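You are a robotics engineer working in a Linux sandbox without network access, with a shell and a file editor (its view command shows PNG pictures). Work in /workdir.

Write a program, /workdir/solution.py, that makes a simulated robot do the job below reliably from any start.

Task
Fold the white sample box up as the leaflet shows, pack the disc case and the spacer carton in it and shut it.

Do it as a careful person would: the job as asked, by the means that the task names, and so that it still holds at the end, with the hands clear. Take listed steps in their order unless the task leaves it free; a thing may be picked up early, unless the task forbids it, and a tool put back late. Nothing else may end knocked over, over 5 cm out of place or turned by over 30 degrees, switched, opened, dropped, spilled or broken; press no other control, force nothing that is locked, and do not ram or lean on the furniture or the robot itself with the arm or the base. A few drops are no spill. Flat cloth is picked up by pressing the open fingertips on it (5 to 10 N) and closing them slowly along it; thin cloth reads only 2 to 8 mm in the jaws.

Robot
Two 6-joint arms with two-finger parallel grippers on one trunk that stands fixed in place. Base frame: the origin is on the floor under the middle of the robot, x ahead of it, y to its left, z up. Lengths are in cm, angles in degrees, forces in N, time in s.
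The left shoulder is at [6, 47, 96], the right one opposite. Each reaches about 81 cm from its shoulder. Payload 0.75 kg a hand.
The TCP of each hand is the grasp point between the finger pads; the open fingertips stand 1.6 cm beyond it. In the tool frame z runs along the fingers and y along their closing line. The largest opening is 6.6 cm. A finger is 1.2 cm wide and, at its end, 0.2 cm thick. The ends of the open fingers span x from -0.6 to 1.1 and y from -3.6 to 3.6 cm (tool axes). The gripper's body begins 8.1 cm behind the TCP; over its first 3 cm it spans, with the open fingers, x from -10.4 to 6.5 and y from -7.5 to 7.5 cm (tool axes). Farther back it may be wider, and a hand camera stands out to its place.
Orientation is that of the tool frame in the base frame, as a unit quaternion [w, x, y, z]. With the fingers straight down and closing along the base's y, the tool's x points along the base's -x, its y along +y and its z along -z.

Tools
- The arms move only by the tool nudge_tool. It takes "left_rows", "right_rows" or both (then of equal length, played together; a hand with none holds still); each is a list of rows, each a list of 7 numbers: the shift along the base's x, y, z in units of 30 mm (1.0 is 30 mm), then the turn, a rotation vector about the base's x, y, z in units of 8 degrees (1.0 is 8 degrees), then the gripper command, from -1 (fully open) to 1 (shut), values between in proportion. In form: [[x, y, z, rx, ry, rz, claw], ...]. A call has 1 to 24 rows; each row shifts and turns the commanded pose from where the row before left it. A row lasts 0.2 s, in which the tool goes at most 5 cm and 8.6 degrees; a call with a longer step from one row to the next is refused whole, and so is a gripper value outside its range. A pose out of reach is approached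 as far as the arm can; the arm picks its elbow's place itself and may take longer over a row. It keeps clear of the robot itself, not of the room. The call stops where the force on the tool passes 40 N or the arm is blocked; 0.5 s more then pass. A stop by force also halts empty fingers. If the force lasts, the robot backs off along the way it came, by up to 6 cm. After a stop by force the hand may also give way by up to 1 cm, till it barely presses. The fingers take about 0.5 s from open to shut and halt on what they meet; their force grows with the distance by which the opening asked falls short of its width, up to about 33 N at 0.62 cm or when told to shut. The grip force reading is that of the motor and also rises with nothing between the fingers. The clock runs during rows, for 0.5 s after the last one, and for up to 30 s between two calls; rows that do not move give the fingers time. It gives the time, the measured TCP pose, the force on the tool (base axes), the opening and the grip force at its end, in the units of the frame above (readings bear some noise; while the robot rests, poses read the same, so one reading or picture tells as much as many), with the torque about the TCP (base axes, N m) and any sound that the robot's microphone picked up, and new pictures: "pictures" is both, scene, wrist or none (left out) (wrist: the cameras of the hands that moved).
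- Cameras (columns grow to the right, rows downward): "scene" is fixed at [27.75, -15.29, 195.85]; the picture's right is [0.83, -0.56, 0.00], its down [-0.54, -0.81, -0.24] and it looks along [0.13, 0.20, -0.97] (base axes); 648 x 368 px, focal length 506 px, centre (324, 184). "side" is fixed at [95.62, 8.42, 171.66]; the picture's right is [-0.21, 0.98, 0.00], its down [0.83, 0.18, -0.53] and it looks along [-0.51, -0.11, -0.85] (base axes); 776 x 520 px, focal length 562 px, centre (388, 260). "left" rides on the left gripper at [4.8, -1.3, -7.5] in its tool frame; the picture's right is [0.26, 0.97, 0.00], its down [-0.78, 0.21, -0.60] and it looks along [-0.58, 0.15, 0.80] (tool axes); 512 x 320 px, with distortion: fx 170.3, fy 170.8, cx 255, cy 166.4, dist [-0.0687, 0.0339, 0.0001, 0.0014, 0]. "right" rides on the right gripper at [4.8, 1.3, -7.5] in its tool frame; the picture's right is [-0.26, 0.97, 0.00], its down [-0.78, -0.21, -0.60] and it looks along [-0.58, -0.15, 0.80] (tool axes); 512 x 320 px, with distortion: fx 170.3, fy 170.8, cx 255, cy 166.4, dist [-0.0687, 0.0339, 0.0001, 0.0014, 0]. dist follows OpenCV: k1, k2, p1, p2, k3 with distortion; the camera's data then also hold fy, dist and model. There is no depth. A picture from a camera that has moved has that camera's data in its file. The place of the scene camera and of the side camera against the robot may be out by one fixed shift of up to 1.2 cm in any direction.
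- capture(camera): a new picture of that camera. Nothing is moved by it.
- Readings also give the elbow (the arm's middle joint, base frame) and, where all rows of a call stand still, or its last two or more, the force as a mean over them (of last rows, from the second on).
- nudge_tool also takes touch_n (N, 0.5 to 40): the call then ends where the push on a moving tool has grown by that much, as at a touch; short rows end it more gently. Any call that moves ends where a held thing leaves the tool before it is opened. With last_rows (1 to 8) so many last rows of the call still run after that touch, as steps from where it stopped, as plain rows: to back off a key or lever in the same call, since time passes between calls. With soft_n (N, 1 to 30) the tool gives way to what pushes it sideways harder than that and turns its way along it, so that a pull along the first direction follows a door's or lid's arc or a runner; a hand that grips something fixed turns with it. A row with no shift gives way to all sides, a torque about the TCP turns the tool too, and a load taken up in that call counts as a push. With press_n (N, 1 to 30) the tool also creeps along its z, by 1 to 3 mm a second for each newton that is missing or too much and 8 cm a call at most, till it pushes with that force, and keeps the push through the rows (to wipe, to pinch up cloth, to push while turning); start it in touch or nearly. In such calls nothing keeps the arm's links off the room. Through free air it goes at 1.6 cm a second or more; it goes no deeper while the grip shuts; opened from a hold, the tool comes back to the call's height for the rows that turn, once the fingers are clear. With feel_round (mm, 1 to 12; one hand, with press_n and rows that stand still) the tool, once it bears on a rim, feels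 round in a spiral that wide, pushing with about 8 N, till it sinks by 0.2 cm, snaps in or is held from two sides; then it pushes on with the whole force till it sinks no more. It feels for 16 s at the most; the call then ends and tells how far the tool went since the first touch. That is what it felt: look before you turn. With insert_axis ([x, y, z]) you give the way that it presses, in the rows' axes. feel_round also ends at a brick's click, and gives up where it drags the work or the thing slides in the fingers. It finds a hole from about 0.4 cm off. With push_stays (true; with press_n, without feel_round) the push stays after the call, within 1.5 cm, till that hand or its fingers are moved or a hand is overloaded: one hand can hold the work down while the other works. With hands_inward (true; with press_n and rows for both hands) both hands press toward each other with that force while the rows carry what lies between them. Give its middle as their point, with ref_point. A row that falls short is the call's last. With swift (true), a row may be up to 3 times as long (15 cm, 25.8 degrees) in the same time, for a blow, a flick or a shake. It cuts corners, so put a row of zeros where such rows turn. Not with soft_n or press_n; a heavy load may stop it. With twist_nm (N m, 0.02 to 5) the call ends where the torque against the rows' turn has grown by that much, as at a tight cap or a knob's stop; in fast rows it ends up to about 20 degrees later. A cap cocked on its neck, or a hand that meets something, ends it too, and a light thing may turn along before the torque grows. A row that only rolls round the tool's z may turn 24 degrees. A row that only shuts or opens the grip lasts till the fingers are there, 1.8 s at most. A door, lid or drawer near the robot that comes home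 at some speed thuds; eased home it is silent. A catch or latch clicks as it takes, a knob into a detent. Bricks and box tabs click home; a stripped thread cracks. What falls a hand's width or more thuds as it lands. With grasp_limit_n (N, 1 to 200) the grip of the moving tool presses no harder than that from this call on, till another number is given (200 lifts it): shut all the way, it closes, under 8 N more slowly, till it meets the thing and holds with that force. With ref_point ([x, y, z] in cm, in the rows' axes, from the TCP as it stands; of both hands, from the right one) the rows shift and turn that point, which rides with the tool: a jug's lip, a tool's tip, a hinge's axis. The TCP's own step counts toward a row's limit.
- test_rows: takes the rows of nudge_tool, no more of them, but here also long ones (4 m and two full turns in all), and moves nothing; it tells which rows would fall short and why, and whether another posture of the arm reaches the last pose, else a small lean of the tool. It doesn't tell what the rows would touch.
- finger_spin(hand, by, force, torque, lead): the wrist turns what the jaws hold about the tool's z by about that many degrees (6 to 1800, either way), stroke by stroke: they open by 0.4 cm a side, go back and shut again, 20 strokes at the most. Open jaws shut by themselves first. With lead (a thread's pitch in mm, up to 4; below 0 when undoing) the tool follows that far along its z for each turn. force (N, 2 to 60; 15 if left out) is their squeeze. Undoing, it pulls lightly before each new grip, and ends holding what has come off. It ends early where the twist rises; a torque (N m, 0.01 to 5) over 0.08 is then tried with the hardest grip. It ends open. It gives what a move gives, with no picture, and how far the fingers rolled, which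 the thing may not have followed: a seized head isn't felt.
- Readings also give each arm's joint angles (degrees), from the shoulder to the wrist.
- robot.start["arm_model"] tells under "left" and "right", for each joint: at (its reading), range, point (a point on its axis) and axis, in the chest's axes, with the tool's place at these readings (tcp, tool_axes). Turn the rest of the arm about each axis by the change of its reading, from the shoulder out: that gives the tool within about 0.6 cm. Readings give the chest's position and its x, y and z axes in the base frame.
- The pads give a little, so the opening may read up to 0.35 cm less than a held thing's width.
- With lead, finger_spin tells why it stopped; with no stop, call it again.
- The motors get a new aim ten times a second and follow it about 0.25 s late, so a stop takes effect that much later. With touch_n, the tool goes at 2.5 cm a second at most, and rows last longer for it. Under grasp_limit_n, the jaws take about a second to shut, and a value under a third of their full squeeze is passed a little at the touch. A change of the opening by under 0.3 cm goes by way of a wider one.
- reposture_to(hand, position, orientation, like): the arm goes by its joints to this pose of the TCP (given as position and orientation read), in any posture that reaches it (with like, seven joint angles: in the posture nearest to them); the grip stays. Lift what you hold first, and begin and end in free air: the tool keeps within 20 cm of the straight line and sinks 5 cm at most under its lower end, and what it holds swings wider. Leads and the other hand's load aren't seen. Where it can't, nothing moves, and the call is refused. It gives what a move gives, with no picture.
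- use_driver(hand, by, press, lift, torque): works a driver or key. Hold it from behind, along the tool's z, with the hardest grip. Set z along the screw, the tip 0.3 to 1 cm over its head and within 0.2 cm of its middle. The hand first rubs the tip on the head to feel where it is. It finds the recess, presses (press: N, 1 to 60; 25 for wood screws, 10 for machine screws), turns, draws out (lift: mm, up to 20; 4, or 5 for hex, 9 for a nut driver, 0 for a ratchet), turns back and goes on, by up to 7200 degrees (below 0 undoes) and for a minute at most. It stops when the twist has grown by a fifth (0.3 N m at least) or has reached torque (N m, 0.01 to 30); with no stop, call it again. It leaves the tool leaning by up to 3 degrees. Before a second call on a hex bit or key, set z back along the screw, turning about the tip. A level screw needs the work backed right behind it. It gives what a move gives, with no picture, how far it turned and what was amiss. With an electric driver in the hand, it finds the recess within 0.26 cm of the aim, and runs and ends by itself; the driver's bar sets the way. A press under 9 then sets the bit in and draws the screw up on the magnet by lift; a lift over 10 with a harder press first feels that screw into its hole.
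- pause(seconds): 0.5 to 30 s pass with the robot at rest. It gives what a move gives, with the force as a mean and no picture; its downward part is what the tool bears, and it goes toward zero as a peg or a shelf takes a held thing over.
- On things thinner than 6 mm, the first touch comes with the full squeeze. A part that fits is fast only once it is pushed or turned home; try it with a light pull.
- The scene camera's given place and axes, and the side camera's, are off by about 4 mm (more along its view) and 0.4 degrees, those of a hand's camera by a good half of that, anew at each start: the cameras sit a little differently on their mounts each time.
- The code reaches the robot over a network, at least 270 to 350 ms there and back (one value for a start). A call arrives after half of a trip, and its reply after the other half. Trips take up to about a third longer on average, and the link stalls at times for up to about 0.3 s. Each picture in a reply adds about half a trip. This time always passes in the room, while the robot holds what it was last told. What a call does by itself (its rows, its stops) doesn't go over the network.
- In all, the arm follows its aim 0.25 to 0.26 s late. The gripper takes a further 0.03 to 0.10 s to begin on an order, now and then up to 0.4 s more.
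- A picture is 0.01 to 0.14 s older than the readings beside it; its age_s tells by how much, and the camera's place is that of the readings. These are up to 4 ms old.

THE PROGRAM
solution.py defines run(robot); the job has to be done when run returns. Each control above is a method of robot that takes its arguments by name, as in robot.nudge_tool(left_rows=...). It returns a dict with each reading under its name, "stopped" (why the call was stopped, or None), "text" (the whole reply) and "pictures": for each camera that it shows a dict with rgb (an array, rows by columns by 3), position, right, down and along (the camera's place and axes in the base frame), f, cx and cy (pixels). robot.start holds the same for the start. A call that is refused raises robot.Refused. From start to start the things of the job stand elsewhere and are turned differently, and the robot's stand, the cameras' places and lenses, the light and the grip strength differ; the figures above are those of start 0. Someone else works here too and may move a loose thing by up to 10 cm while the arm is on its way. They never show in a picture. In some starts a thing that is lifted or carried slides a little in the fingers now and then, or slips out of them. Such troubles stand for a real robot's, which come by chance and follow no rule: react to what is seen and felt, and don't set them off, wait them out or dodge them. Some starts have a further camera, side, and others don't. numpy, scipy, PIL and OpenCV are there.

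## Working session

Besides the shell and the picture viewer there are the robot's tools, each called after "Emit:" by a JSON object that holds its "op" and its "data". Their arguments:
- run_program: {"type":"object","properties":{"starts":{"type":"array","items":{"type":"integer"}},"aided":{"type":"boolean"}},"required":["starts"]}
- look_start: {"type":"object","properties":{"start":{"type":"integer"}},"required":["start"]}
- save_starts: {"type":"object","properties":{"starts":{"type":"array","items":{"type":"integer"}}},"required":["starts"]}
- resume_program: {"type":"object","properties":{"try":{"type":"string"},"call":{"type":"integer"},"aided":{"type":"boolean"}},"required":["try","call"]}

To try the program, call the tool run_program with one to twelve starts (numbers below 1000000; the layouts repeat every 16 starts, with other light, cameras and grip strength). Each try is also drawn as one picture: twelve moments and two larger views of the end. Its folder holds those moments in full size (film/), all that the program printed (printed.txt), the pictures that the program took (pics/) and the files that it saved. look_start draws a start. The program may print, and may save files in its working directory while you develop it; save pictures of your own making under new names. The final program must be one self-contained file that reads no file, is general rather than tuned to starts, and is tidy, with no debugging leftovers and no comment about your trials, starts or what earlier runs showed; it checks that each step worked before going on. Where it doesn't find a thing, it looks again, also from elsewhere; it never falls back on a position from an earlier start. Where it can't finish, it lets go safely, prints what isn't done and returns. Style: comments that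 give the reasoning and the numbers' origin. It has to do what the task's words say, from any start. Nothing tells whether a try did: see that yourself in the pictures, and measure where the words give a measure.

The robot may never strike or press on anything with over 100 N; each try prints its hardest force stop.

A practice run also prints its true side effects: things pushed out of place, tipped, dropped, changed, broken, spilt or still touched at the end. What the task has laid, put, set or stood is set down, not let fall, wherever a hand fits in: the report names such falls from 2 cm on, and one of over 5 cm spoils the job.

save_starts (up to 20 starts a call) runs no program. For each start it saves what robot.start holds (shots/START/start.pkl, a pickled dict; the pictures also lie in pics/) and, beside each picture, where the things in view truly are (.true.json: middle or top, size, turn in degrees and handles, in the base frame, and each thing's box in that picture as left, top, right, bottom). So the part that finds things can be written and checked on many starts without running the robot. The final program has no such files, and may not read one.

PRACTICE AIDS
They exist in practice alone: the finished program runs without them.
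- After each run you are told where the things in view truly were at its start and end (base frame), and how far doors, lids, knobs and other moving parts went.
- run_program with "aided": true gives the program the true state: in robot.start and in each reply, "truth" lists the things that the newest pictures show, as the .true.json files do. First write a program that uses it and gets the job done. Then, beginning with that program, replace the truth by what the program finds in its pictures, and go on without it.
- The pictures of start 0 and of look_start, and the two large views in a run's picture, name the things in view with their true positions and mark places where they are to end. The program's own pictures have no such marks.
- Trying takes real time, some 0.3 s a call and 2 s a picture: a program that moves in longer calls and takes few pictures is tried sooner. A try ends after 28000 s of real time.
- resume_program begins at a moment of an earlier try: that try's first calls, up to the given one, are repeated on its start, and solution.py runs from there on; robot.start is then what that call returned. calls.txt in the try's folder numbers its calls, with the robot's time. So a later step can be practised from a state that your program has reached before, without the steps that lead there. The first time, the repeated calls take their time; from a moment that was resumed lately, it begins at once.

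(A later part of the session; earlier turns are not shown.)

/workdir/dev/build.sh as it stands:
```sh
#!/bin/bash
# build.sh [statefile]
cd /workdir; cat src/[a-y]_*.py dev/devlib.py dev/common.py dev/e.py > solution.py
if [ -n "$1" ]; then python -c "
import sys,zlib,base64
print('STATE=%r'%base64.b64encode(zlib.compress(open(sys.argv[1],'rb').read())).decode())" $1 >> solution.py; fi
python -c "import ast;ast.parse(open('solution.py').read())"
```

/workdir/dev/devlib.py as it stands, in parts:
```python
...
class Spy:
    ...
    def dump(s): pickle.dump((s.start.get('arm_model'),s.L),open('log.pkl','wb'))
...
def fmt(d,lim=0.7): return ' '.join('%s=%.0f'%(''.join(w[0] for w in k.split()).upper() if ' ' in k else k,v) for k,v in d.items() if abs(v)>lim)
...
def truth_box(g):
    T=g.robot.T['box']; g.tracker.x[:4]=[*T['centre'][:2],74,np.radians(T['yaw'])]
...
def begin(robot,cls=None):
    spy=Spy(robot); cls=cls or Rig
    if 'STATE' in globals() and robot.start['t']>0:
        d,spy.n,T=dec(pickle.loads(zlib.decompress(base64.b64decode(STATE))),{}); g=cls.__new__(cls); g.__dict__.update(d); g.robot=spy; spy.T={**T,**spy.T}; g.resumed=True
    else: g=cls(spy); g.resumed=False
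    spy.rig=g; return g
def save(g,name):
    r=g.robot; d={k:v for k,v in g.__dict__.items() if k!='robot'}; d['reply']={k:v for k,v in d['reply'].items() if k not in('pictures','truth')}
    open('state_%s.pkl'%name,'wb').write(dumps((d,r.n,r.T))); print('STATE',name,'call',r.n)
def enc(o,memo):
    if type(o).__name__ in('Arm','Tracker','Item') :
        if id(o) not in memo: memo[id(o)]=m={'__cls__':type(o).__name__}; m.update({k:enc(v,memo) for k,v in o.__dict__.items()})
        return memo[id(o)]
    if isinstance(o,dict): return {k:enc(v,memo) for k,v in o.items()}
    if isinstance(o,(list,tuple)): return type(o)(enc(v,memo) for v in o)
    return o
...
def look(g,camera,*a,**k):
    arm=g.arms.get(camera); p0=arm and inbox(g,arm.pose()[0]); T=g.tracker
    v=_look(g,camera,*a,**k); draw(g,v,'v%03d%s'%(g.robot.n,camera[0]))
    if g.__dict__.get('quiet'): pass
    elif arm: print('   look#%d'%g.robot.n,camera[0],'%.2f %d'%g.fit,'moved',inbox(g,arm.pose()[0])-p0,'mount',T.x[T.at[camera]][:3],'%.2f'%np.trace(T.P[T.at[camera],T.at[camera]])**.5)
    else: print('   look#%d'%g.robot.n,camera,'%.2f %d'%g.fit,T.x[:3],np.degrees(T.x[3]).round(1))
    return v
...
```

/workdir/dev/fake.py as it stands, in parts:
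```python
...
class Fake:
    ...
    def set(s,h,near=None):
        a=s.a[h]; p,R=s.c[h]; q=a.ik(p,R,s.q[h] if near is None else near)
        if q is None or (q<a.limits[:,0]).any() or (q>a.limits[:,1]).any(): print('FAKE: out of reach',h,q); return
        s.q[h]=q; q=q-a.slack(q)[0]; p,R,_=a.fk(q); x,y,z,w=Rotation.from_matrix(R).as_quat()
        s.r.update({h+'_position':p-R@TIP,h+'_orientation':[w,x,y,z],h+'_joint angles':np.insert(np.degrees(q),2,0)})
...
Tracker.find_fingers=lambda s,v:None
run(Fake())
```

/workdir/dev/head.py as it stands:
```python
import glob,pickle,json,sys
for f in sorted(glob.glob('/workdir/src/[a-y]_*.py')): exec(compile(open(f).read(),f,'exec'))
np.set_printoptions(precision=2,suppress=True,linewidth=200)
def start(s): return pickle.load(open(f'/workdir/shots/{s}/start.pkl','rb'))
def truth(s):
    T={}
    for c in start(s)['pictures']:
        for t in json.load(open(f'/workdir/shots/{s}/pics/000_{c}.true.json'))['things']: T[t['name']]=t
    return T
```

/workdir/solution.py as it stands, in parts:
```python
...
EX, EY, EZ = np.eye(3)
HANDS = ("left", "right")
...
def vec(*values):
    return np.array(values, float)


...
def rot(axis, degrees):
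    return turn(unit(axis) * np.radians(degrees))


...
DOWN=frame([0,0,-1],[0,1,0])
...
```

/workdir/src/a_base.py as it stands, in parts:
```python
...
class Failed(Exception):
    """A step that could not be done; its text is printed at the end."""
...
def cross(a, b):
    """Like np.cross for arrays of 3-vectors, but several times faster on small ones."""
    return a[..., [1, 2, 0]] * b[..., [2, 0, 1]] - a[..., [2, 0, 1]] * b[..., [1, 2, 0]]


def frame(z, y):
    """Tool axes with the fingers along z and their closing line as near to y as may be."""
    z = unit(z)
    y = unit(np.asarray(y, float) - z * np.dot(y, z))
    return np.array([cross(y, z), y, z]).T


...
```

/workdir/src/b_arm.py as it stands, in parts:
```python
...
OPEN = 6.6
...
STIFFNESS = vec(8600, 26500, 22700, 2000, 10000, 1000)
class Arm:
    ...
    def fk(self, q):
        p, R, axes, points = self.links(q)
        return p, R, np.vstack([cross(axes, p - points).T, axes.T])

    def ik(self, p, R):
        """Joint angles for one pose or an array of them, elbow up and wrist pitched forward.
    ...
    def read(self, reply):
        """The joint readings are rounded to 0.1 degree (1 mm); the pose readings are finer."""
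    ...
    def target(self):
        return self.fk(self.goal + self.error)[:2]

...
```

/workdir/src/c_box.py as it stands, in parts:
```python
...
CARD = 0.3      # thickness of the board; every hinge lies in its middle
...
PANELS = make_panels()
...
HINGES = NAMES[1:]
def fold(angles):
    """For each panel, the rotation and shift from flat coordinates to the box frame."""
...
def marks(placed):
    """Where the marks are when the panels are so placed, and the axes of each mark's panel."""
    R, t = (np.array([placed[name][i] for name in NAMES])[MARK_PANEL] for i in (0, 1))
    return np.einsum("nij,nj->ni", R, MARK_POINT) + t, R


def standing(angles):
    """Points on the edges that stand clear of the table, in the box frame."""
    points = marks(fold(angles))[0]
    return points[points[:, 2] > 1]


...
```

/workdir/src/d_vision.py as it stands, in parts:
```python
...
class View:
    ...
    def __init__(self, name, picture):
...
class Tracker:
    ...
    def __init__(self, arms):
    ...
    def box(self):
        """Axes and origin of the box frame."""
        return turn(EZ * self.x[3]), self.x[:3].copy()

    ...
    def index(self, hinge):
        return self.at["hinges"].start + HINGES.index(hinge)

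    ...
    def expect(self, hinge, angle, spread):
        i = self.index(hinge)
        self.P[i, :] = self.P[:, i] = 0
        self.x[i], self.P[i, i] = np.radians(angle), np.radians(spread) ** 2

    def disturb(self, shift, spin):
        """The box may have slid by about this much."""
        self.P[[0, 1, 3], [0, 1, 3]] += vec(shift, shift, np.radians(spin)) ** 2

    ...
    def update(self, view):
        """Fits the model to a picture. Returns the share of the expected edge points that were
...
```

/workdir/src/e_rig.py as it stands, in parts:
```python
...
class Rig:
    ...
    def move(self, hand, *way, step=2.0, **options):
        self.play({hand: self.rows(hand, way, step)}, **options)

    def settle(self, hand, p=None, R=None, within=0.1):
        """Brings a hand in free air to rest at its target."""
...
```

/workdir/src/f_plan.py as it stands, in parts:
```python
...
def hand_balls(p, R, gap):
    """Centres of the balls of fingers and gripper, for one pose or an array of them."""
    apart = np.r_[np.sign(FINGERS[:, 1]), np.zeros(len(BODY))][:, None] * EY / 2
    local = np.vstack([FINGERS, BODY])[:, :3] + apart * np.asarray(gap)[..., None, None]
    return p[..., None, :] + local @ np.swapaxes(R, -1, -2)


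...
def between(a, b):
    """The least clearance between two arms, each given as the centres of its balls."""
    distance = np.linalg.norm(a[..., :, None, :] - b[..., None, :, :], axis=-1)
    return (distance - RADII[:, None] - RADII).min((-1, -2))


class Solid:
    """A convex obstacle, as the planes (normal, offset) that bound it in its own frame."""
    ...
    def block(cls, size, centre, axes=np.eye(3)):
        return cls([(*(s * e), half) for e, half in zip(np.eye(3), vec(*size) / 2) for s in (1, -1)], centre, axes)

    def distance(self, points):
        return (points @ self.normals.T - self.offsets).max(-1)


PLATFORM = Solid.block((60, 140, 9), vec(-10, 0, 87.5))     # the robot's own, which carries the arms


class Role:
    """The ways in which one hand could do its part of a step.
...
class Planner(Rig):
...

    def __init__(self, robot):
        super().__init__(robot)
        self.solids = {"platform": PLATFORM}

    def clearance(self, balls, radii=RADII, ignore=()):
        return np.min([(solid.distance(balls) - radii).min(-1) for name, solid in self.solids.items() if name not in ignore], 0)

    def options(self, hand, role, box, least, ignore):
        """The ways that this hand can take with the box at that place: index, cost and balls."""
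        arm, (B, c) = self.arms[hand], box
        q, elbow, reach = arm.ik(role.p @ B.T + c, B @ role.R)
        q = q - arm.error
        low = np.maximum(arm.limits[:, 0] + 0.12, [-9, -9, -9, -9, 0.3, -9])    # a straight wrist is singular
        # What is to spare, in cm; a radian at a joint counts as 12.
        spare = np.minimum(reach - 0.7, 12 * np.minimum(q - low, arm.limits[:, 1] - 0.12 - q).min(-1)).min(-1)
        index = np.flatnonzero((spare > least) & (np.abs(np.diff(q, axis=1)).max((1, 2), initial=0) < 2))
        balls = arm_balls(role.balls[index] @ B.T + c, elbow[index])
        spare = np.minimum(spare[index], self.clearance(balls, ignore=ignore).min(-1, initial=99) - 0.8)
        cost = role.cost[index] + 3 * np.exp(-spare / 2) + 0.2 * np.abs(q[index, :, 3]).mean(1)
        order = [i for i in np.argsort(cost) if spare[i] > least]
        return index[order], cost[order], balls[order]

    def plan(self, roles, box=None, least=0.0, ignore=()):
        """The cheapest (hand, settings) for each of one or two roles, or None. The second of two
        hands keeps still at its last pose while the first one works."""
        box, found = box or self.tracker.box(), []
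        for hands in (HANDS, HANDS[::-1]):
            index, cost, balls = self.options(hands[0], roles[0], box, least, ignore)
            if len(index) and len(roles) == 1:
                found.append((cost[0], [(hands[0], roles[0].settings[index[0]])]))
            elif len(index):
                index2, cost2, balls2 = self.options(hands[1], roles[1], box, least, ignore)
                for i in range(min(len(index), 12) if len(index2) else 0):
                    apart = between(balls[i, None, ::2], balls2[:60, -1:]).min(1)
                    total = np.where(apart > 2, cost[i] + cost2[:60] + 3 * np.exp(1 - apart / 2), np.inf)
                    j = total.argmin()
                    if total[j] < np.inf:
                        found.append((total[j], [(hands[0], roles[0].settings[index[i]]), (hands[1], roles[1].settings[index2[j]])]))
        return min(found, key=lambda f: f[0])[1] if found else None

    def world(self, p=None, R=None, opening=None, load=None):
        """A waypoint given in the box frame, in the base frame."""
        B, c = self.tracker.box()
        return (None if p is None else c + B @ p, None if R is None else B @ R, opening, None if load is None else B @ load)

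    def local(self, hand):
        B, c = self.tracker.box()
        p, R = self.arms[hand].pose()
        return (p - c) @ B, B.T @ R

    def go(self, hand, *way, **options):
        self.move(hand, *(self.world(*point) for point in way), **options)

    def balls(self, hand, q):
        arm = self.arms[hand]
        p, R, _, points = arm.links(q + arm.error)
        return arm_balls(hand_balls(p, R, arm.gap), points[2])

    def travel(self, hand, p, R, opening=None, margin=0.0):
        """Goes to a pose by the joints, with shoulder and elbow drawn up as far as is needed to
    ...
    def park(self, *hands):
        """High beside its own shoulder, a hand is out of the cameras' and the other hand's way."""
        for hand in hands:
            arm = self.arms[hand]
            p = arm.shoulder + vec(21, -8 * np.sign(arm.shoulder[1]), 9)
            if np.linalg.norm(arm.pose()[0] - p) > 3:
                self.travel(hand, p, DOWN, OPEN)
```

```bash
cd /workdir; cat > src/g_ways.py <<'E'

# ---------------------------------------------------------------- the hands' poses at the box

SIDES = ("left side", "right side")
EARS = tuple(f"{side} {end} ear" for end in ("back", "front") for side in ("left", "right"))
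LID_FLAPS = ("tuck", "left wing", "right wing")
HOVER = 7.0
# For each kind of flap: its depth, where along its hinge it has that depth, and how far inside
# the hinge the planted fingertip stands (for the inner wall: on the narrow top of the wall).
EDGES = {"side": (5.11, np.arange(-7, 7.1, 1.75), 1.05), "inner": (4.94, (-2.2, 0, 2.2), 0.4),
         "wing": (4.32, np.arange(20.5, 28.6, 2), 1.2), "tuck": (4.31, np.arange(-6, 6.1, 2), 1.2)}


def edge_of(flap):
    return EDGES[flap.split()[-1]]


def straddle(flap, settings, inset, tilt, gap, lift=0.0):
    """The pose with one fingertip planted inset inside a flap's hinge, and the other one a gap
    away toward the flap, raised by the angle tilt."""
    along, lean, flip = settings
    _, hinge, out, _ = PANELS[flap]
    axis = cross(out, EZ)
    planted = hinge * (1 - np.abs(axis)) + along * np.abs(axis) - inset * out + (CARD / 2 + lift) * EZ
    R = rot(axis, tilt) @ rot(out, lean) @ frame(-EZ, flip * out)
    corner = 0.48 * R[:, 0] * -np.sign(R[2, 0]) if lean else 0      # a leaning tip stands on its corner
    return planted + flip * R[:, 1] * gap / 2 - corner, R, gap


def straddle_role(flap, angles, leans):
    _, spots, inset = edge_of(flap)
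    stations = (inset, 0, OPEN, HOVER), (inset, 0, OPEN), (inset, 20, 6), (inset, 40, 5), (4, 0, OPEN), (4, 25, 3)
    return Role([(0.1 * abs(along - np.mean(spots)) + 0.2 * abs(lean), s, [straddle(flap, s, *at) for at in stations])
                 for along in spots for lean in leans for flip in (1, -1) for s in [(along, lean, flip)]], angles)


def hold_role(spots, gap, angles):
    """Both fingertips pressed on the blank at one of the spots (x, y, cost)."""
    ways = []
    for x, y, cost in spots:
        for yaw in range(0, 360, 30):
            for lean in (0, -18, 18, -33, 33):
                R = rot(EZ, yaw) @ rot(EY, lean) @ DOWN
                p = vec(x, y, CARD + 0.48 * abs(R[2, 0]))
                fingers = hand_balls(p, R, gap)[:len(FINGERS)]
                if (cdist(fingers, standing(angles)).min(1, initial=9) > FINGERS[:, 3] + 0.5).all():
                    ways.append((cost + abs(lean) / 30, (p, R, gap), [(p + HOVER * EZ, R, gap), (p, R, gap)]))
    return Role(ways, angles)


def against(point, normal, R, top):
    """The pose in which the shut fingers, tips near point, just touch a panel through that point
    from the side that its normal points to. The panel ends at the height top."""
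    corners = np.array([(x, y, 0) for x in (-0.48, 0.48) for y in (-0.24, 0.24)]) @ R.T
    flanks = np.array([(x, y, -1) for x in (-0.35, 0.22) for y in (-0.39, 0.39)]) @ R.T
    rims = corners + flanks * ((top - point[2] - corners[:, 2]) / flanks[:, 2]).clip(0)[:, None]
    return point - normal * (np.vstack([corners, rims]) @ normal).min(), R, 0.0


def ear_pose(ear, R, side, angle, lift=0.0):
    """The shut fingers on the outer face of an ear that is folded by angle."""
    M, t = fold({PANELS[ear][0]: side, ear: angle})[ear]
    _, hinge, out, _ = PANELS[ear]
    point, top = (M @ vec(np.sign(hinge[0]) * x, hinge[1] + 3.7 * out[1], 0) + t for x in (12.5, 14.07))
    p, R, gap = against(point, -M[:, 2], R, top[2])
    return p + lift * EZ, R, gap


def ear_role(ear, angles):
    ways = []
    for lean, toward in [(0, 0)] + [(lean, toward) for lean in (15, 28) for toward in range(0, 360, 45)]:
        for yaw in range(0, 360, 60):
            R = rot(rot(EZ, toward) @ EX, lean) @ rot(EZ, yaw) @ DOWN
            stations = (-15, 4), (-15, 0), (45, 0), (90, 0), (150, 0), (70, 4)
            ways.append((lean / 12, R, [ear_pose(ear, R, 90, *at) for at in stations]))
    return Role(ways, angles)


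def front_pose(settings, u, z, tilt, gap):
    """The outer fingertip u in front of the front wall's hinge at the height z, with the hand
    leaning outward by tilt, so that the inner fingertip is the higher one."""
    along, lean, flip = settings
    R = rot(EX, tilt) @ rot(EY, lean) @ frame(-EZ, flip * EY)
    return vec(along, -9.15 - u, z + 0.48 * abs(R[2, 0])) + flip * R[:, 1] * gap / 2, R, gap


def front_lift(settings, angle):
    """The outer finger as a ramp under the front wall, which stands at angle."""
    radius = np.interp(angle, (0, 40), (5.2, 4.1))
    c, s = np.cos(np.radians(angle)), np.sin(np.radians(angle))
    return front_pose(settings, radius * c + CARD / 2 * s, radius * s + 0.15, 32, OPEN)


def front_roll(settings, angle):
    """The outer fingertip on the upright front wall, and the inner one on the inner wall, 3 cm
    from its hinge, when that wall has been rolled over by angle (180: home)."""
    c, s = np.cos(np.radians(angle)), np.sin(np.radians(angle))
    u, z = -0.69 - 3 * s + CARD / 2 * c, 5.24 + 3 * c + CARD / 2 * s
    tilt = np.radians(np.interp(angle, (70, 90, 130), (32, 22, 0)))
    gap = (CARD / 2 - u) / np.cos(tilt)
    return front_pose(settings, CARD / 2, z - gap * np.sin(tilt), np.degrees(tilt), gap)


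def front_role(angles):
    return Role([(0.5 * abs(along) + abs(lean) / 8, s, [front_pose(s, 7, HOVER, 32, OPEN), front_pose(s, 7, 0.2, 32, OPEN),
                  front_lift(s, 45), front_lift(s, 90), front_roll(s, 120), front_roll(s, 180), front_pose(s, 1, HOVER, 0, 3)])
                 for along in (-2, 0, 2) for lean in (0, -10, 10, -20, 20) for flip in (1, -1) for s in [(along, lean, flip)]], angles)
E
cat > src/h_fold.py <<'E'

# ---------------------------------------------------------------- folding

def peak_for(rest, hinges=1):
    """A crease springs back to five eighths of the angle that it was bent to, less 9 degrees."""
    return (rest + 9 * hinges) / 0.625


class Folder(Planner):
    """The steps that fold the blank."""

    def choose(self, *roles):
        plan = self.plan(roles)
        if plan is None:
            raise Failed("no hand reaches the work")
        self.park(*(hand for hand in HANDS if hand not in dict(plan)))
        return plan

    def approach(self, hand, p, R, opening):
        """Takes a hand to a pose in free air by the box, and corrects it by its own camera."""
        if self.arms[hand].aim is None or np.linalg.norm(self.local(hand)[0] - p) > 3 or np.trace(self.local(hand)[1].T @ R) < 2.8:
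            self.travel(hand, *self.world(p, R)[:2], opening)
        self.go(hand, (p, R, opening))
        self.sight(hand, p, R)

    def sight(self, hand, p, R):
        for _ in range(3):
            self.settle(hand, *self.world(p, R)[:2])
            self.look(hand)
            if np.linalg.norm(self.local(hand)[0] - p) < 0.35:
                break

    def measure(self, hand, guesses, slid=0.5):
        """Finds the box again, and the angles of hinges given as name: (guess, spread)."""
        self.tracker.disturb(slid, 3 * slid)
        for hinge, (guess, spread) in guesses.items():
            self.tracker.expect(hinge, guess, spread)
        if slid > 0.6:
            self.look("scene")
        self.look(hand)

    def bent(self, flap):
        angles = self.tracker.angles()
        return angles[flap] + (angles["top"] if flap == "inner" else 0)

    def guess(self, flap, angle, spread):
        if flap == "inner":
            return {"top": (0.4 * angle, 0.5 * spread), "inner": (0.6 * angle, spread)}
        return {flap: (angle, spread)}

    def stroke(self, hand, flap, settings, dip, press=16, grip=8, last=40):
        """Plants one fingertip inside the hinge, nips the flap's edge with the other one and rolls
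        the hand over the planted tip. Returns how the dip of the outer tip should change."""
        arm, (depth, _, inset), angle = self.arms[hand], edge_of(flap), self.bent(flap)
        span = inset + depth * np.cos(np.radians(angle))
        tilt, wide = min(0, dip + 0.6 * max(0, angle - 1)), min(OPEN, span + 0.6 + angle / 30)

        def pose(tilt, gap, lift=0.0):
            return straddle(flap, settings, inset, tilt, gap, lift)[:2]

        self.approach(hand, *pose(tilt, wide, 1.5 + depth * np.sin(np.radians(angle))), wide)
        self.sight(hand, *pose(tilt, wide, 1.2))
        self.settle(hand, *self.world(*pose(tilt, wide, 0.6))[:2])
        self.go(hand, pose(tilt, wide), (None, None, None, -press * EZ), step=0.4)
        self.go(hand, (None, None, span - 1.5), pose(tilt, (span + wide) / 2), pose(tilt, span), (), (), (), grasp_limit_n=grip)
        gap, change, peak = min(span, arm.gap + 0.1), 0, 0
        self.note("shut", hand, span)
        if angle < 6 and arm.gap < span - 0.8:
            # Shut all the way, the outer tip has passed over the edge; else the inner one has slid.
            change = -0.7 if arm.gap < span - 1.35 else 0.6
        else:
            # From about 30 degrees on the edge slides up the finger as the jaws shut.
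            while angle > 22 and gap > 1.3 and arm.gap < arm.opening + 0.5:
                gap = max(1.2, min(gap, arm.gap) - 1.2)
                self.go(hand, (*pose(0, gap + 0.6), gap + 0.6), (*pose(0, gap), gap), (), ())
                self.note("gap", hand, gap)
            gap = min(span, arm.gap + 0.1)
            for tilts in (tilt + vec(0.5, 1, 2, 4, 7, 12, 17), (22, 27), (33, last)):
                self.go(hand, *(pose(t, gap * (1 - 0.05 * (t / 33) ** 2)) for t in tilts))
                self.note("tilt", hand, tilts[-1])
                tilt = tilts[-1]
                if gap > 2 and self.reply[hand + "_grip_force"] < 3:
                    break
                peak = 120 if gap < 2 else angle + 1.2 * tilt
        gap = arm.gap
        if gap < 2:
            self.go(hand, pose(0, gap), step=1)
            tilt = 0
        self.go(hand, (*pose(tilt, gap), None, 0 * EZ), (*pose(tilt, gap, 0.3), gap + 0.5), (*pose(tilt, gap + 1, 1), min(OPEN, gap + 1.5)),
                (*pose(tilt, OPEN, 2.5), OPEN), pose(0, OPEN, 5.5))
        rest = max(angle, 0.625 * peak - 9 * (1 + 0.5 * (flap == "inner")))
        self.measure(hand, self.guess(flap, rest, 8), 1.0 if peak > 90 else 0.4)
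        return change

    def overbend(self, hand, flap, settings, peak):
        """Plants one fingertip well inside the hinge, and with the other one presses the standing
        flap down toward it, 2.2 cm from the hinge."""
        depth, angle = edge_of(flap)[0], self.bent(flap)
        double = flap == "inner"        # its two hinges act like one between them, above the board
        shift, rise = (0.35, 0.35) if double else (0, 0)
        inset = min(depth + 0.1 + shift, 6.1 - (depth + shift) * np.cos(np.radians(angle)))

        def pose(tilt, gap, lift=0.0):
            return straddle(flap, settings, inset + shift, tilt, gap, lift)

        self.approach(hand, *pose(3, OPEN, 6.2))
        self.go(hand, pose(3, OPEN, 0.7))
        self.go(hand, pose(3, OPEN), (None, None, None, -12 * EZ), step=0.4)
        way = []
        for theta in np.radians(np.arange(peak, angle, -8)[::-1]):
            side = CARD / 2 + rise
            x, z = inset + 2.2 * np.cos(theta) + side * np.sin(theta), rise + 2.2 * np.sin(theta) - side * np.cos(theta) - CARD / 2
            tilt, gap = np.degrees(np.arctan2(z, x)), np.hypot(x, z)
            way.append(pose(tilt, gap))
        self.go(hand, *way, (), (), grasp_limit_n=15)
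        self.note("peak", hand, peak)
        self.go(hand, *way[::-2], (None, None, None, 0 * EZ), pose(10, 5.8, 1), pose(3, OPEN, 3), pose(3, OPEN, 6.2))
        self.measure(hand, self.guess(flap, max(angle, 0.625 * peak - 9 * (1 + double)), 6), 1.0)

    def crease(self, flap, goal):
        """Bends a flap that lies flat until it stays at the angle goal."""
        dip, extra = -2.1, 0
        for _ in range(14):
            angle = self.bent(flap)
            if angle > goal - 4:
                return
            leans = (0, -8, 8) if angle < 8 else (0, -8, 8, -16, 16)
            (hand, settings), = self.choose(straddle_role(flap, {**self.tracker.angles(), flap: 0}, leans))
            if angle < 52:
                dip += self.stroke(hand, flap, settings, dip)
            else:
                self.overbend(hand, flap, settings, min(178, peak_for(goal, 1 + (flap == "inner")) + extra))
                extra += goal - self.bent(flap)
        raise Failed("the %s would not stay folded" % flap)

    def hold(self, hand, p, R, gap):
        """Presses the blank to the table with both fingertips."""
        self.approach(hand, p + HOVER * EZ, R, gap)
        self.go(hand, (p + 0.7 * EZ,))
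        self.go(hand, (p,), (None, None, None, -14 * EZ), step=0.4)

    def let_go(self, hand):
        self.go(hand, (None, None, None, 0 * EZ), (self.local(hand)[0] + HOVER * EZ,))

    def push(self, hand, poses, limit=6.0):
        """Follows poses against a resistance. The arm gives way by up to a centimetre for 3 N, so
        the force that it is missing is added as it goes, up to limit."""
        arm = self.arms[hand]
        for pose in poses:
            J = arm.fk(arm.q)[2][:3]
            miss = (arm.target()[0] - arm.pose()[0]) * [1, 1, 0]
            load = arm.load + 0.7 * np.linalg.solve(J / STIFFNESS @ J.T, miss)
            self.move(hand, (*self.world(*pose)[:3], load * min(1, limit / (np.linalg.norm(load) + 1e-9))), step=1)
            self.note("push", hand, np.linalg.norm(arm.load))

    def ear_roles(self, ear, angles):
        end = -np.sign(PANELS[ear][1][1])
        return ear_role(ear, angles), hold_role([(x, end * y, y > 9) for x in (-3.5, 0, 3.5) for y in (2, 5, 11.5)], 5.0, angles)

    def fold_ear(self, ear, goal=84):
        """One hand holds the floor down while the other one pushes the ear round."""
        (hand, R), (holder, spot) = self.choose(*self.ear_roles(ear, self.tracker.angles()))
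        self.park(hand) if self.in_way(hand, holder, spot) else None
        if not self.arms[holder].load.any() or np.linalg.norm(self.local(holder)[0] - spot[0]) > 1:
            self.hold(holder, *spot)
        peak = peak_for(goal)
        for _ in range(3):
            angle, side = (self.tracker.angles()[name] for name in (ear, PANELS[ear][0]))
            self.approach(hand, *ear_pose(ear, R, side, angle - 18, 3.5))
            self.go(hand, *(ear_pose(ear, R, side, a) for a in np.arange(angle - 18, 130, 15)))
            self.push(hand, [ear_pose(ear, R, side, peak)] * 3, 3)
            self.go(hand, *((*ear_pose(ear, R, side, a), 0 * EZ) for a in np.arange(peak, 62, -15)), ear_pose(ear, R, side, 65, 4))
            self.measure(hand, {ear: (goal, 7), PANELS[ear][0]: (side, 2)}, 0.2)
            if self.tracker.angles()[ear] > goal - 8:
                break
            peak += goal - self.tracker.angles()[ear]
        else:
            raise Failed("the %s would not stay folded" % ear)
        self.let_go(holder)

    def in_way(self, hand, holder, spot):
        arm = self.arms[holder]
        q = arm.ik(*self.world(*spot)[:2])[0] - arm.error
        return between(self.balls(hand, self.arms[hand].q), self.balls(holder, q)) < 9

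    def front_roles(self, angles):
        return front_role({**angles, "inner": 0, "top": 0}), hold_role([(x, y, abs(y - 3.5)) for x in (-2, 0, 2) for y in (2.5, 4, 5.5)], 2.0, angles)

    def lock_front(self):
        """Raises the front wall with the outer finger, then rolls the inner wall over the ears
        with the inner finger and squeezes its tabs into the slots."""
        (hand, settings), (holder, spot) = self.choose(*self.front_roles(self.tracker.angles()))
        self.park(hand) if self.in_way(hand, holder, spot) else None
        self.hold(holder, *spot)
        self.approach(hand, *front_pose(settings, 7, HOVER, 32, OPEN))
        self.sight(hand, *front_pose(settings, 6.8, 1.2, 32, OPEN)[:2])
        self.go(hand, front_pose(settings, 6.5, 0.12, 32, OPEN), (*front_pose(settings, 5.0, 0.12, 32, OPEN), -2 * EZ), step=0.4, grasp_limit_n=20)
        self.note("ramp", hand, 0)
        self.go(hand, *((*front_lift(settings, a), 0 * EZ) for a in (4, 8, 14, 22, 30, 40)), step=0.5)
        self.note("lift", hand, 40)
        self.push(hand, [front_lift(settings, a) for a in (55, 70, 82, 90, 90)])
        self.look(hand)
        self.push(hand, [front_roll(settings, a) for a in (70, 85, 100, 115, 130, 145, 160, 172, 180)], 8)
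        self.go(hand, (None, None, 0), (), (), ())
        self.note("squeezed", hand, 0)
        p, R, _ = front_roll(settings, 180)
        self.go(hand, (p, R, 2.6, 0 * EZ), (), (p + 5 * EZ,), (None, None, OPEN))
        self.measure(hand, {name: (90, 5) for name in ("front", "top", "inner")}, 0.4)
        self.let_go(holder)
E
cat > dev/common.py <<'E'
def note(g,tag,h,v):
    a=g.arms[h]; B,c=g.tracker.box()
    print('   #%d %s %.1f'%(g.robot.n,tag,v),'gap %.2f g%.0f'%(a.gap,g.reply[h+'_grip_force']),'F',(a.force@B).round(0),'miss',(a.pose()[0]-a.target()[0])@B,fmt(g.robot.angles()))
Folder.note=note
USE_TRUTH=True
_measure=Folder.measure
def measure(g,hand,guesses,*a,**k):
    _measure(g,hand,guesses,*a,**k); A=g.tracker.angles(); T=g.robot.angles(); b=g.robot.T.get('box')
    print('#%d measured'%g.robot.n,*['%s guess %.0f seen %.1f+-%.1f true %.1f;'%(n,v[0],A[n],np.degrees(g.tracker.P[g.tracker.index(n),g.tracker.index(n)]**.5),T.get(n,-99)) for n,v in guesses.items()],'fit %.2f %d'%g.fit,b and 'box off %s %.1f'%(g.tracker.x[:2]-b['centre'][:2],np.degrees(g.tracker.x[3])-b['yaw']))
    if USE_TRUTH:
        for n in HINGES:
            if n in T and abs(T[n]-A[n])>3: g.tracker.expect(n,T[n],1.5)
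Folder.measure=measure
_choose=Folder.choose
def choose(g,*roles,**k):
    r=_choose(g,*roles,**k); print('#%d chose'%g.robot.n,*[(h,s if isinstance(s,tuple) and np.isscalar(s[0]) else (s[0],-s[1][:,2],s[1][:,1]) if isinstance(s,tuple) else (-s[:,2],s[:,1])) for h,s in r]); return r
Folder.choose=choose
def calib(g,h,pts):
    a=g.arms[h]; rng=np.random.default_rng(0); other=HANDS[h=='left']; g.park(other)
    for x,y in pts:
        Rs=[rot(EZ,rng.uniform(-180,180))@DOWN@rot(EY,rng.uniform(5,30)) for i in range(40)]; p=vec(x,y,rng.uniform(5,9))
        role=Role([(rng.uniform(0,3),R,[(p,R,OPEN)]) for R in Rs],{}); i=g.options(h,role,g.tracker.box(),1,())[0]
        if len(i): g.travel(h,*g.world(p,role.settings[i[0]])[:2],OPEN); g.look(h)
def setup(robot,cls):
    g=begin(robot,cls); g.quiet=1
    if not g.resumed:
        truth_box(g); g.park(*HANDS); g.look('scene')
        calib(g,'left',[(0,14),(8,10),(-6,10),(0,25),(0,0)]); calib(g,'right',[(0,-14),(8,-10),(-6,-10),(0,0),(-5,5)]); save(g,'cal')
    return g
E
cat > dev/e.py <<'E'
def run(robot):
    g=setup(robot,Folder)
    try:
        for s in SIDES: g.crease(s,87)
        save(g,'sides')
        for e in EARS: g.fold_ear(e)
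        save(g,'ears')
        g.crease('inner',88)
        save(g,'inner')
        g.lock_front()
        save(g,'front')
    except Failed as e: print('FAILED',e)
    finally: g.robot.dump()
E
python - <<'E'
s=open('/workdir/dev/devlib.py').read()
s=s.replace("in('Arm','Tracker','Item')","in('Arm','Tracker','Item','Solid')")
open('/workdir/dev/devlib.py','w').write(s)
s=open('/workdir/dev/fake.py').read()
s=s.replace("q=a.ik(p,R,s.q[h] if near is None else near)","q,_,sp=a.ik(p,R)").replace("if q is None or","if sp<0 or")
s=s.replace("run(Fake())","""def fm(g,hand,guesses,*a,**k):
    for n,(v,sd) in guesses.items(): g.tracker.expect(n,max(v,g.tracker.angles()[n]+25) if v<50 else v,1)
    print('measured',{n:round(g.tracker.angles()[n]) for n in guesses})
Folder.measure=fm; Folder.note=lambda *a:None
run(Fake())""")
open('/workdir/dev/fake.py','w').write(s)
E
dev/build.sh; time python dev/fake.py 5 2>&1 | tail -40
```

```text
STATE cal call 36
FAILED no hand reaches the work
real	0m1.215s
user	0m1.131s
sys	0m0.137s
```

```bash
cd /workdir; cat > dev/t8.py <<'E'
exec(open('/workdir/dev/head.py').read())
import time
class R_: pass
r=R_(); r.start=start(5); g=Folder(r); t0=time.time()
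A={}; roles={}
for s in SIDES: roles[s[0]]=[straddle_role(s,A,(0,-8,8))]; A[s]=87
for e,k in zip(EARS,'1234'): roles[k]=g.ear_roles(e,A); A[e]=84
roles['i']=[straddle_role('inner',A,(0,-8,8))]; A.update(inner=45,top=45); roles['f']=g.front_roles(A); A.update(inner=90,top=90,front=90)
for f,k in zip(LID_FLAPS,'tvw'): roles[k]=[straddle_role(f,A,(0,-8,8))]; A[f]=95
print({k:[len(x.cost) for x in v] for k,v in roles.items()},time.time()-t0)
for yaw in(0,30,55):
    print('yaw',yaw); print('   ',*['%-11d'%y for y in range(24,-25,-6)])
    for x in range(54,29,-3):
        print('%3d'%x,*[''.join(k if g.plan(v,(rot(EZ,yaw),vec(x,y,74))) else '.' for k,v in roles.items()) for y in range(24,-25,-6)])
print(time.time()-t0)
E
python dev/t8.py
```

```text
{'l': [54], 'r': [54], '1': [102, 418], '2': [102, 415], '3': [102, 300], '4': [102, 296], 'i': [18], 'f': [30, 413], 't': [42], 'v': [30], 'w': [30]} 2.070333480834961
yaw 0
    24          18          12          6           0           -6          -12         -18         -24        
 54 l.......tv. l.......tv. ..123...tv. ..123...tv. ..1.3..ftv. ..1.34.ftv. ..1.34i.t.. l.....i.... l.....i....
 51 l.....i.tv. l.......tvw l.123...tvw ..123...tvw ..1234.ftv. ..1.34iftv. l.1.34i.tv. l...34i.... l.....i....
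 48 lr....i.tv. lr12....tvw l.123...tvw l.1234.ftvw ..1234.ftvw l.1234iftv. l.1.34iftv. lr..34i.... lr....i....
 45 lr....i.tvw lr123...tvw lr123...tvw l.1234.ftvw l.1234iftvw l.1234iftvw lr1.34iftvw lr1.34i.tv. lr....i....
 42 lr....i.tv. lr123.i.tvw lr1234.ftvw lr1234.ftvw l.1234iftvw lr1234iftvw lr1234iftvw lr1.34i.tvw lr..34i..v.
 39 .r12..i.t.. .r12..i.t.. .r1234.ft.w .r1234.ft.w ..1234ift.w .r1234ift.w .r1234ift.w .r..34ift.w .r..34i....
 36 .r12..i.t.. .r12..i.t.. .r1234.ft.w .r1234ift.w .r1234ift.w .r1234ift.w .r1234ift.w .r..34ift.w .r..34i.t.w
 33 .r.2..i.t.. .r.2.4i.t.. .r.2.4.ft.w .r.2.4ift.w .r.2.4ift.w .r.2.4ift.w .r.2.4ift.w .r.2.4ift.w .r...4i...w
 30 .r.2..i.t.. .r.2.4i.t.. .r.2.4ift.w .r.2.4ift.w .r.2.4ift.w .r.2.4ift.w .r.2.4ift.w .r.2.4ift.w .r...4i.t.w
yaw 30
    24          18          12          6           0           -6          -12         -18         -24        
 54 lr......tvw lr......tvw lr......tvw l.123...tvw ..123..ftvw ..123..ftvw ....3.i.tvw ......i..vw l.....i.tvw
 51 lr......tvw lr......tvw lr123...tvw lr123..ftvw ..123..ftvw ..123.iftvw ..1.3.i.tvw ....34i.tvw l.....i.tvw
 48 lr......tvw lr......tvw lr123...tvw lr123..ftvw lr123..ftvw ..123.iftvw ..1234iftvw l...34i...w l.....i.tvw
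 45 lr......t.w lr123...t.w lr123...t.w lr123..ft.w lr123.ift.w ..1234ift.w l.1234ift.w l...34i...w l.....i.t.w
 42 lr......t.w lr123...t.w lr123..ft.w lr123..ft.w lr1234ift.w lr1234ift.w l..234ift.w l..234i.t.w lr..34i.t.w
 39 lr....i.t.w lr123...t.w lr123..ft.w lr123.ift.w lr.234ift.w lr.234ift.w l..234ift.w lr.234i.t.w lr..34i....
 36 lr..3.i.... lr.23...... lr.23..f... lr.23.if... lr.234if... lr.234if... lr.234if... lr.234if... lr..34i....
 33 .r..3.i.... .r.23.if... .r.23..f... .r.234if... .r.234if... .r.234if... .r.234if... .r.234if... .r..34i....
 30 .r.2..i.... .r.23.if... .r.23..f... .r.234if... .r.234if... .r.234if... .r.234if... .r.234if... ...2..i....
yaw 55
    24          18          12          6           0           -6          -12         -18         -24        
 54 lr......tvw lr......tvw lr......tvw lr123...tvw ..123...tvw ..123...tvw ....3...tvw l...3...tvw l.......tv.
 51 lr.......vw lr.......vw lr.......vw lr123....vw ..123....vw ..123....vw ...23.....w l...3....v. l.....i..v.
 48 lr........w lr........w lr1.3.....w lr123.....w .r123.....w ..123.....w l..23.i...w l...34i.... lr....i....
 45 lr........w lr........w lr1234....w lr1234....w lr123.....w ..123.if..w l..234if..w l..234i.... lr....i....
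 42 lr......... lr..3...... lr1234..... lr1234..... lr123..f... .r.23.if... l..234if... lr.234i.... lr..34i....
 39 lr......... lr..3...... lr1234..... lr1234.f... lr.23.if... lr.234if... l..234if... lr.234if... lr..34i....
 36 lr......... lr.23...... lr.234..... lr.234if... lr.234if... lr.234if... l..234if... lr.234if... lr....i....
 33 lr......... lr.23.i.... lr.234.f... lr.234if... .r.234if... l..23.if... lr.234if... lr.234if... lr....i....
 30 lr..3.i.... lr.23.i.... lr.23..f... lr.23.if... lr.23.if... l..23.if... l..23.if... lr....if... lr....i....
20.209503889083862
```

```bash
cd /workdir; python - <<'E'
s=open('src/f_plan.py').read()
s=s.replace('''PLATFORM = Solid.block((60, 140, 9), vec(-10, 0, 87.5))     # the robot's own, which carries the arms
''','''# The robot's own platform, which carries the arms, and the column under it.
TRUNK = {"platform": Solid.block((60, 140, 8), vec(-10, 0, 88)), "column": Solid.block((22, 22, 84), vec(0, 0, 42))}
''').replace('''        self.solids = {"platform": PLATFORM}
''','''        self.solids = dict(TRUNK)
        self.table = None       # the part of its top that has been seen, as a Solid
''').replace('''        cost = role.cost[index] + 3''','''        # A finger that presses on the blank needs the table under it.
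        over = -self.table.distance(balls[:, :, [0, 3]]).min(-1)
        spare = np.minimum(spare, np.where(role.p[index, :, 2] < 0.5, over, 99).min(-1, initial=99))
        cost = role.cost[index] + 3''')
open('src/f_plan.py','w').write(s)

s=open('src/g_ways.py').read()
s=s.replace('''def straddle_role(flap, angles, leans):''','''def straddle_role(flap, angles):''').replace("for lean in leans for flip in (1, -1) for s in [(along, lean, flip)]], angles)\n\n\ndef hold_role","for lean in (0, -8, 8) for flip in (1, -1) for s in [(along, lean, flip)]], angles)\n\n\ndef hold_role")
s=s.replace('''def hold_role(''','''def pinch_role(flaps, angles):
    """The fingers on both faces of an upright flap, 2.2 cm down from its edge."""
    ways = []
    for flap in flaps:
        (depth, spots, _), (_, hinge, out, _), (M, t) = edge_of(flap), PANELS[flap], fold(angles)[flap]
        axis = np.abs(cross(out, EZ))
        for along in spots[::2]:
            p = M @ (hinge * (1 - axis) + along * axis + (depth - 2.2) * out) + t
            for lean in (0, -15, 15, -30, 30):
                for flip in (1, -1):
                    R = M @ rot(EZ, lean) @ frame(-out, flip * EZ)
                    ways.append((abs(lean) / 20 + np.linalg.norm(p) / 8, (flap, p, R), [(p + 5 * EZ, R, 3), (p, R, 3)]))
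    return Role(ways, angles)


def hold_role(''')
s+='''

def make_roles():
    """For each step, in the leaflet's order, what it asks of one hand or of two."""
    angles, roles = dict.fromkeys(SIDES, 90), {}
    for side in SIDES:
        roles[side] = [straddle_role(side, {**angles, side: 0})]
    for ear in EARS:
        far = -np.sign(PANELS[ear][1][1])
        roles[ear] = [ear_role(ear, angles), hold_role([(x, far * y, y > 9) for x in (-3.5, 0, 3.5) for y in (2, 5, 11.5)], 5.0, angles)]
        angles[ear] = 85
    roles["inner"] = [straddle_role("inner", angles)]
    roles["front"] = [front_role(angles), hold_role([(x, y, abs(y - 3.5)) for x in (-2, 0, 2) for y in (2.5, 4, 5.5)], 2.0, angles)]
    angles.update(front=90, top=90, inner=90)
    for flap in LID_FLAPS:
        roles[flap] = [straddle_role(flap, angles)]
        angles[flap] = 95
    return roles
'''
open('src/g_ways.py','w').write(s)

s=open('src/h_fold.py').read()
a=s.index('    def choose(self'); b=s.index('    def approach(')
s=s[:a]+'''    def __init__(self, robot):
        super().__init__(robot)
        self.roles = make_roles()
        self.todo = list(self.roles)

    def choose(self, step):
        """Hands and settings for a step. If none will do, the box is moved to where some will."""
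        for _ in range(4):
            plan = self.plan(self.roles[step])
            if plan:
                self.park(*(hand for hand in HANDS if hand not in dict(plan)))
                return plan
            self.relocate([step] + [other for other in self.todo if other != step and other in self.roles])
        raise Failed("no hand reaches the %s" % step)

    def handles(self):
        return [flap for flap in SIDES + LID_FLAPS if self.tracker.angles()[flap] > 60]

    def find_place(self, steps, pinch):
        """The nearest place to which the box can be drawn and where most of the next steps can be
        done: the boxes on the way there, the hand and the settings of its pinch."""
        B, c = self.tracker.box()
        outline = marks(fold(self.tracker.angles()))[0][::3]
        footing = np.array([(x, y, 0) for x in (-5, 5) for y in (-5, 11)])

        def room(box):
            return min(self.clearance(outline @ box[0].T + box[1], 0) - 2, -self.table.distance(footing @ box[0].T + box[1]).max())

        moves = [(x, y, yaw) for x in range(-24, 25, 2) for y in range(-30, 31, 3) for yaw in range(-60, 61, 10)]
        least, best, most = min(0, room((B, c)) - 0.01), None, 0
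        for x, y, yaw in sorted(moves, key=lambda m: np.hypot(np.hypot(m[0], m[1]), 0.3 * m[2])):
            end = rot(EZ, yaw) @ B, c + vec(x, y, 0)
            if not (30 < end[1][0] < 54 and abs(end[1][1]) < 25) or room(end) < 0:
                continue
            if not all(self.plan(self.roles[step], end, 1.0) for step in steps[most::-1]):
                continue
            way = [(rot(EZ, s * yaw) @ B, c + s * vec(x, y, 0)) for s in np.linspace(0, 1, 8)]
            if min(map(room, way)) < least:
                continue
            pinches = []
            for hand in HANDS:
                costs = np.full((len(way), len(pinch.cost)), np.inf)
                for row, box in zip(costs, way):
                    index, cost, _ = self.options(hand, pinch, box, 0, ())
                    row[index] = cost
                pinches.append((costs.max(0).min(), hand, costs.max(0).argmin()))
            cost, hand, index = min(pinches)
            if cost < np.inf:
                best, most = (way, hand, pinch.settings[index]), most + 1
                while most < len(steps) and self.plan(self.roles[steps[most]], end, 1.0):
                    most += 1
                if most == len(steps):
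                    break
        self.found = most
        return best

    def relocate(self, steps):
        """Draws the box over the table by one of its upright flaps."""
        place = self.handles() and self.find_place(steps, pinch_role(self.handles(), self.tracker.angles()))
        if not place:
            raise Failed("the box cannot be brought to where a hand reaches the %s" % steps[0])
        way, hand, (flap, p, R) = place
        self.park(HANDS[hand == "left"])
        self.approach(hand, p + 5 * EZ, R, 3.5)
        self.go(hand, (p,), (None, None, 0), (), (), (), grasp_limit_n=25)
        self.move(hand, *((c + B @ (p + 0.1 * EZ), B @ R) for B, c in way), step=1)
        self.settle(hand, within=0.3)
        self.note("drawn", hand, self.found)
        self.tracker.put(*way[-1])
        self.go(hand, (None, None, 3.5), (), (p + 5 * EZ,))
        self.measure(hand, {flap: (self.tracker.angles()[flap], 3)}, 1.5)

'''+s[b:]
s=s.replace('''            leans = (0, -8, 8) if angle < 8 else (0, -8, 8, -16, 16)
            (hand, settings), = self.choose(straddle_role(flap, {**self.tracker.angles(), flap: 0}, leans))
''','''            (hand, settings), = self.choose(flap)
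''')
a=s.index('    def ear_roles('); b=s.index('    def fold_ear(')
s=s[:a]+s[b:]
a=s.index('    def front_roles('); b=s.index('    def lock_front(')
s=s[:a]+s[b:]
s=s.replace("self.choose(*self.ear_roles(ear, self.tracker.angles()))","self.choose(ear)").replace("self.choose(*self.front_roles(self.tracker.angles()))",'self.choose("front")')
open('src/h_fold.py','w').write(s)

s=open('src/d_vision.py').read()
s=s.replace('''    def disturb(self''','''    def put(self, B, c):
        self.x[:2], self.x[3] = c[:2], np.arctan2(B[1, 0], B[0, 0])

    def disturb(self''')
open('src/d_vision.py','w').write(s)

s=open('dev/devlib.py').read()
s=s.replace("if k!='robot'}; d['reply']","if k not in('robot','roles')}; d['reply']").replace("g.resumed=True","g.resumed=True; g.roles=make_roles()")
open('dev/devlib.py','w').write(s)
s=open('dev/common.py').read()
s=s.replace("truth_box(g); g.park","truth_box(g); g.table=Solid([(-1,0,0,-24)]); g.park")
open('dev/common.py','w').write(s)
E
cat > dev/e.py <<'E'
def run(robot):
    g=setup(robot,Folder)
    try:
        if g.todo[0]=='left side' and not g.plan(g.roles['left side']): g.todo[:2]=g.todo[1::-1]
        while g.todo[0]!='tuck':
            s=g.todo[0]
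            if s in SIDES: g.crease(s,87)
            elif s in EARS: g.fold_ear(s)
            elif s=='inner': g.crease(s,88)
            else: g.lock_front()
            g.todo.pop(0); save(g,s.replace(' ','_'))
    except Failed as e: print('FAILED',e)
    finally: g.robot.dump()
E
dev/build.sh; time python dev/fake.py 5 2>&1 | tail -40 | cut -c1-200
```

```text
STATE cal call 36
#36 chose ('right', (np.float64(-7.0), 0, -1))
measured {'right side': 25}
#46 chose ('right', (np.float64(-7.0), 0, -1))
measured {'right side': 66}
#61 chose ('right', (np.float64(-7.0), 0, -1))
measured {'right side': 87}
STATE right_side call 68
measured {'right side': 87}
#75 chose ('right', (np.float64(-7.0), 0, -1))
measured {'left side': 25}
#84 chose ('right', (np.float64(-7.0), 0, -1))
measured {'left side': 66}
#99 chose ('right', (np.float64(-7.0), 0, -1))
measured {'left side': 87}
STATE left_side call 106
#106 chose ('left', (array([-0., -0.,  1.]), array([-0.87,  0.5 ,  0.  ]))) ('right', (array([ -3.5, -11.5,   0.3]), array([-0., -0.,  1.]), array([ 1., -0.,  0.])))
measured {'left back ear': 84, 'left side': 87}
STATE left_back_ear call 120
#120 chose ('left', (array([-0.18,  0.18,  0.97]), array([-0.02, -0.98,  0.18]))) ('right', (array([ -3.5, -11.5,   0.3]), array([-0., -0.,  1.]), array([ 1., -0.,  0.])))
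measured {'right back ear': 84, 'right side': 87}
STATE right_back_ear call 135
#135 chose ('right', (array([-0., -0.,  1.]), array([0.87, 0.5 , 0.  ]))) ('left', (array([-3.5, 11.5,  0.3]), array([-0., -0.,  1.]), array([-1.,  0.,  0.])))
measured {'left front ear': 84, 'left side': 87}
STATE left_front_ear call 151
#151 chose ('right', (array([-0., -0.,  1.]), array([-0., -1.,  0.]))) ('left', (array([-3.5, 11.5,  0.3]), array([-0., -0.,  1.]), array([-1.,  0.,  0.])))
measured {'right front ear': 84, 'right side': 87}
STATE right_front_ear call 166
#168 chose ('right', (-2.2, 0, 1))
measured {'top': 25, 'inner': 25}
#177 chose ('right', (-2.2, 0, 1))
measured {'top': 50, 'inner': 50}
STATE inner call 190
#190 chose ('right', (0, 0, 1)) ('left', (array([0.  , 4.  , 0.56]), array([0.  , 0.54, 0.84]), array([-1.,  0.,  0.])))
measured {'front': 90, 'top': 90, 'inner': 90}
STATE front call 221
real	0m5.172s
user	0m5.155s
sys	0m0.165s
```

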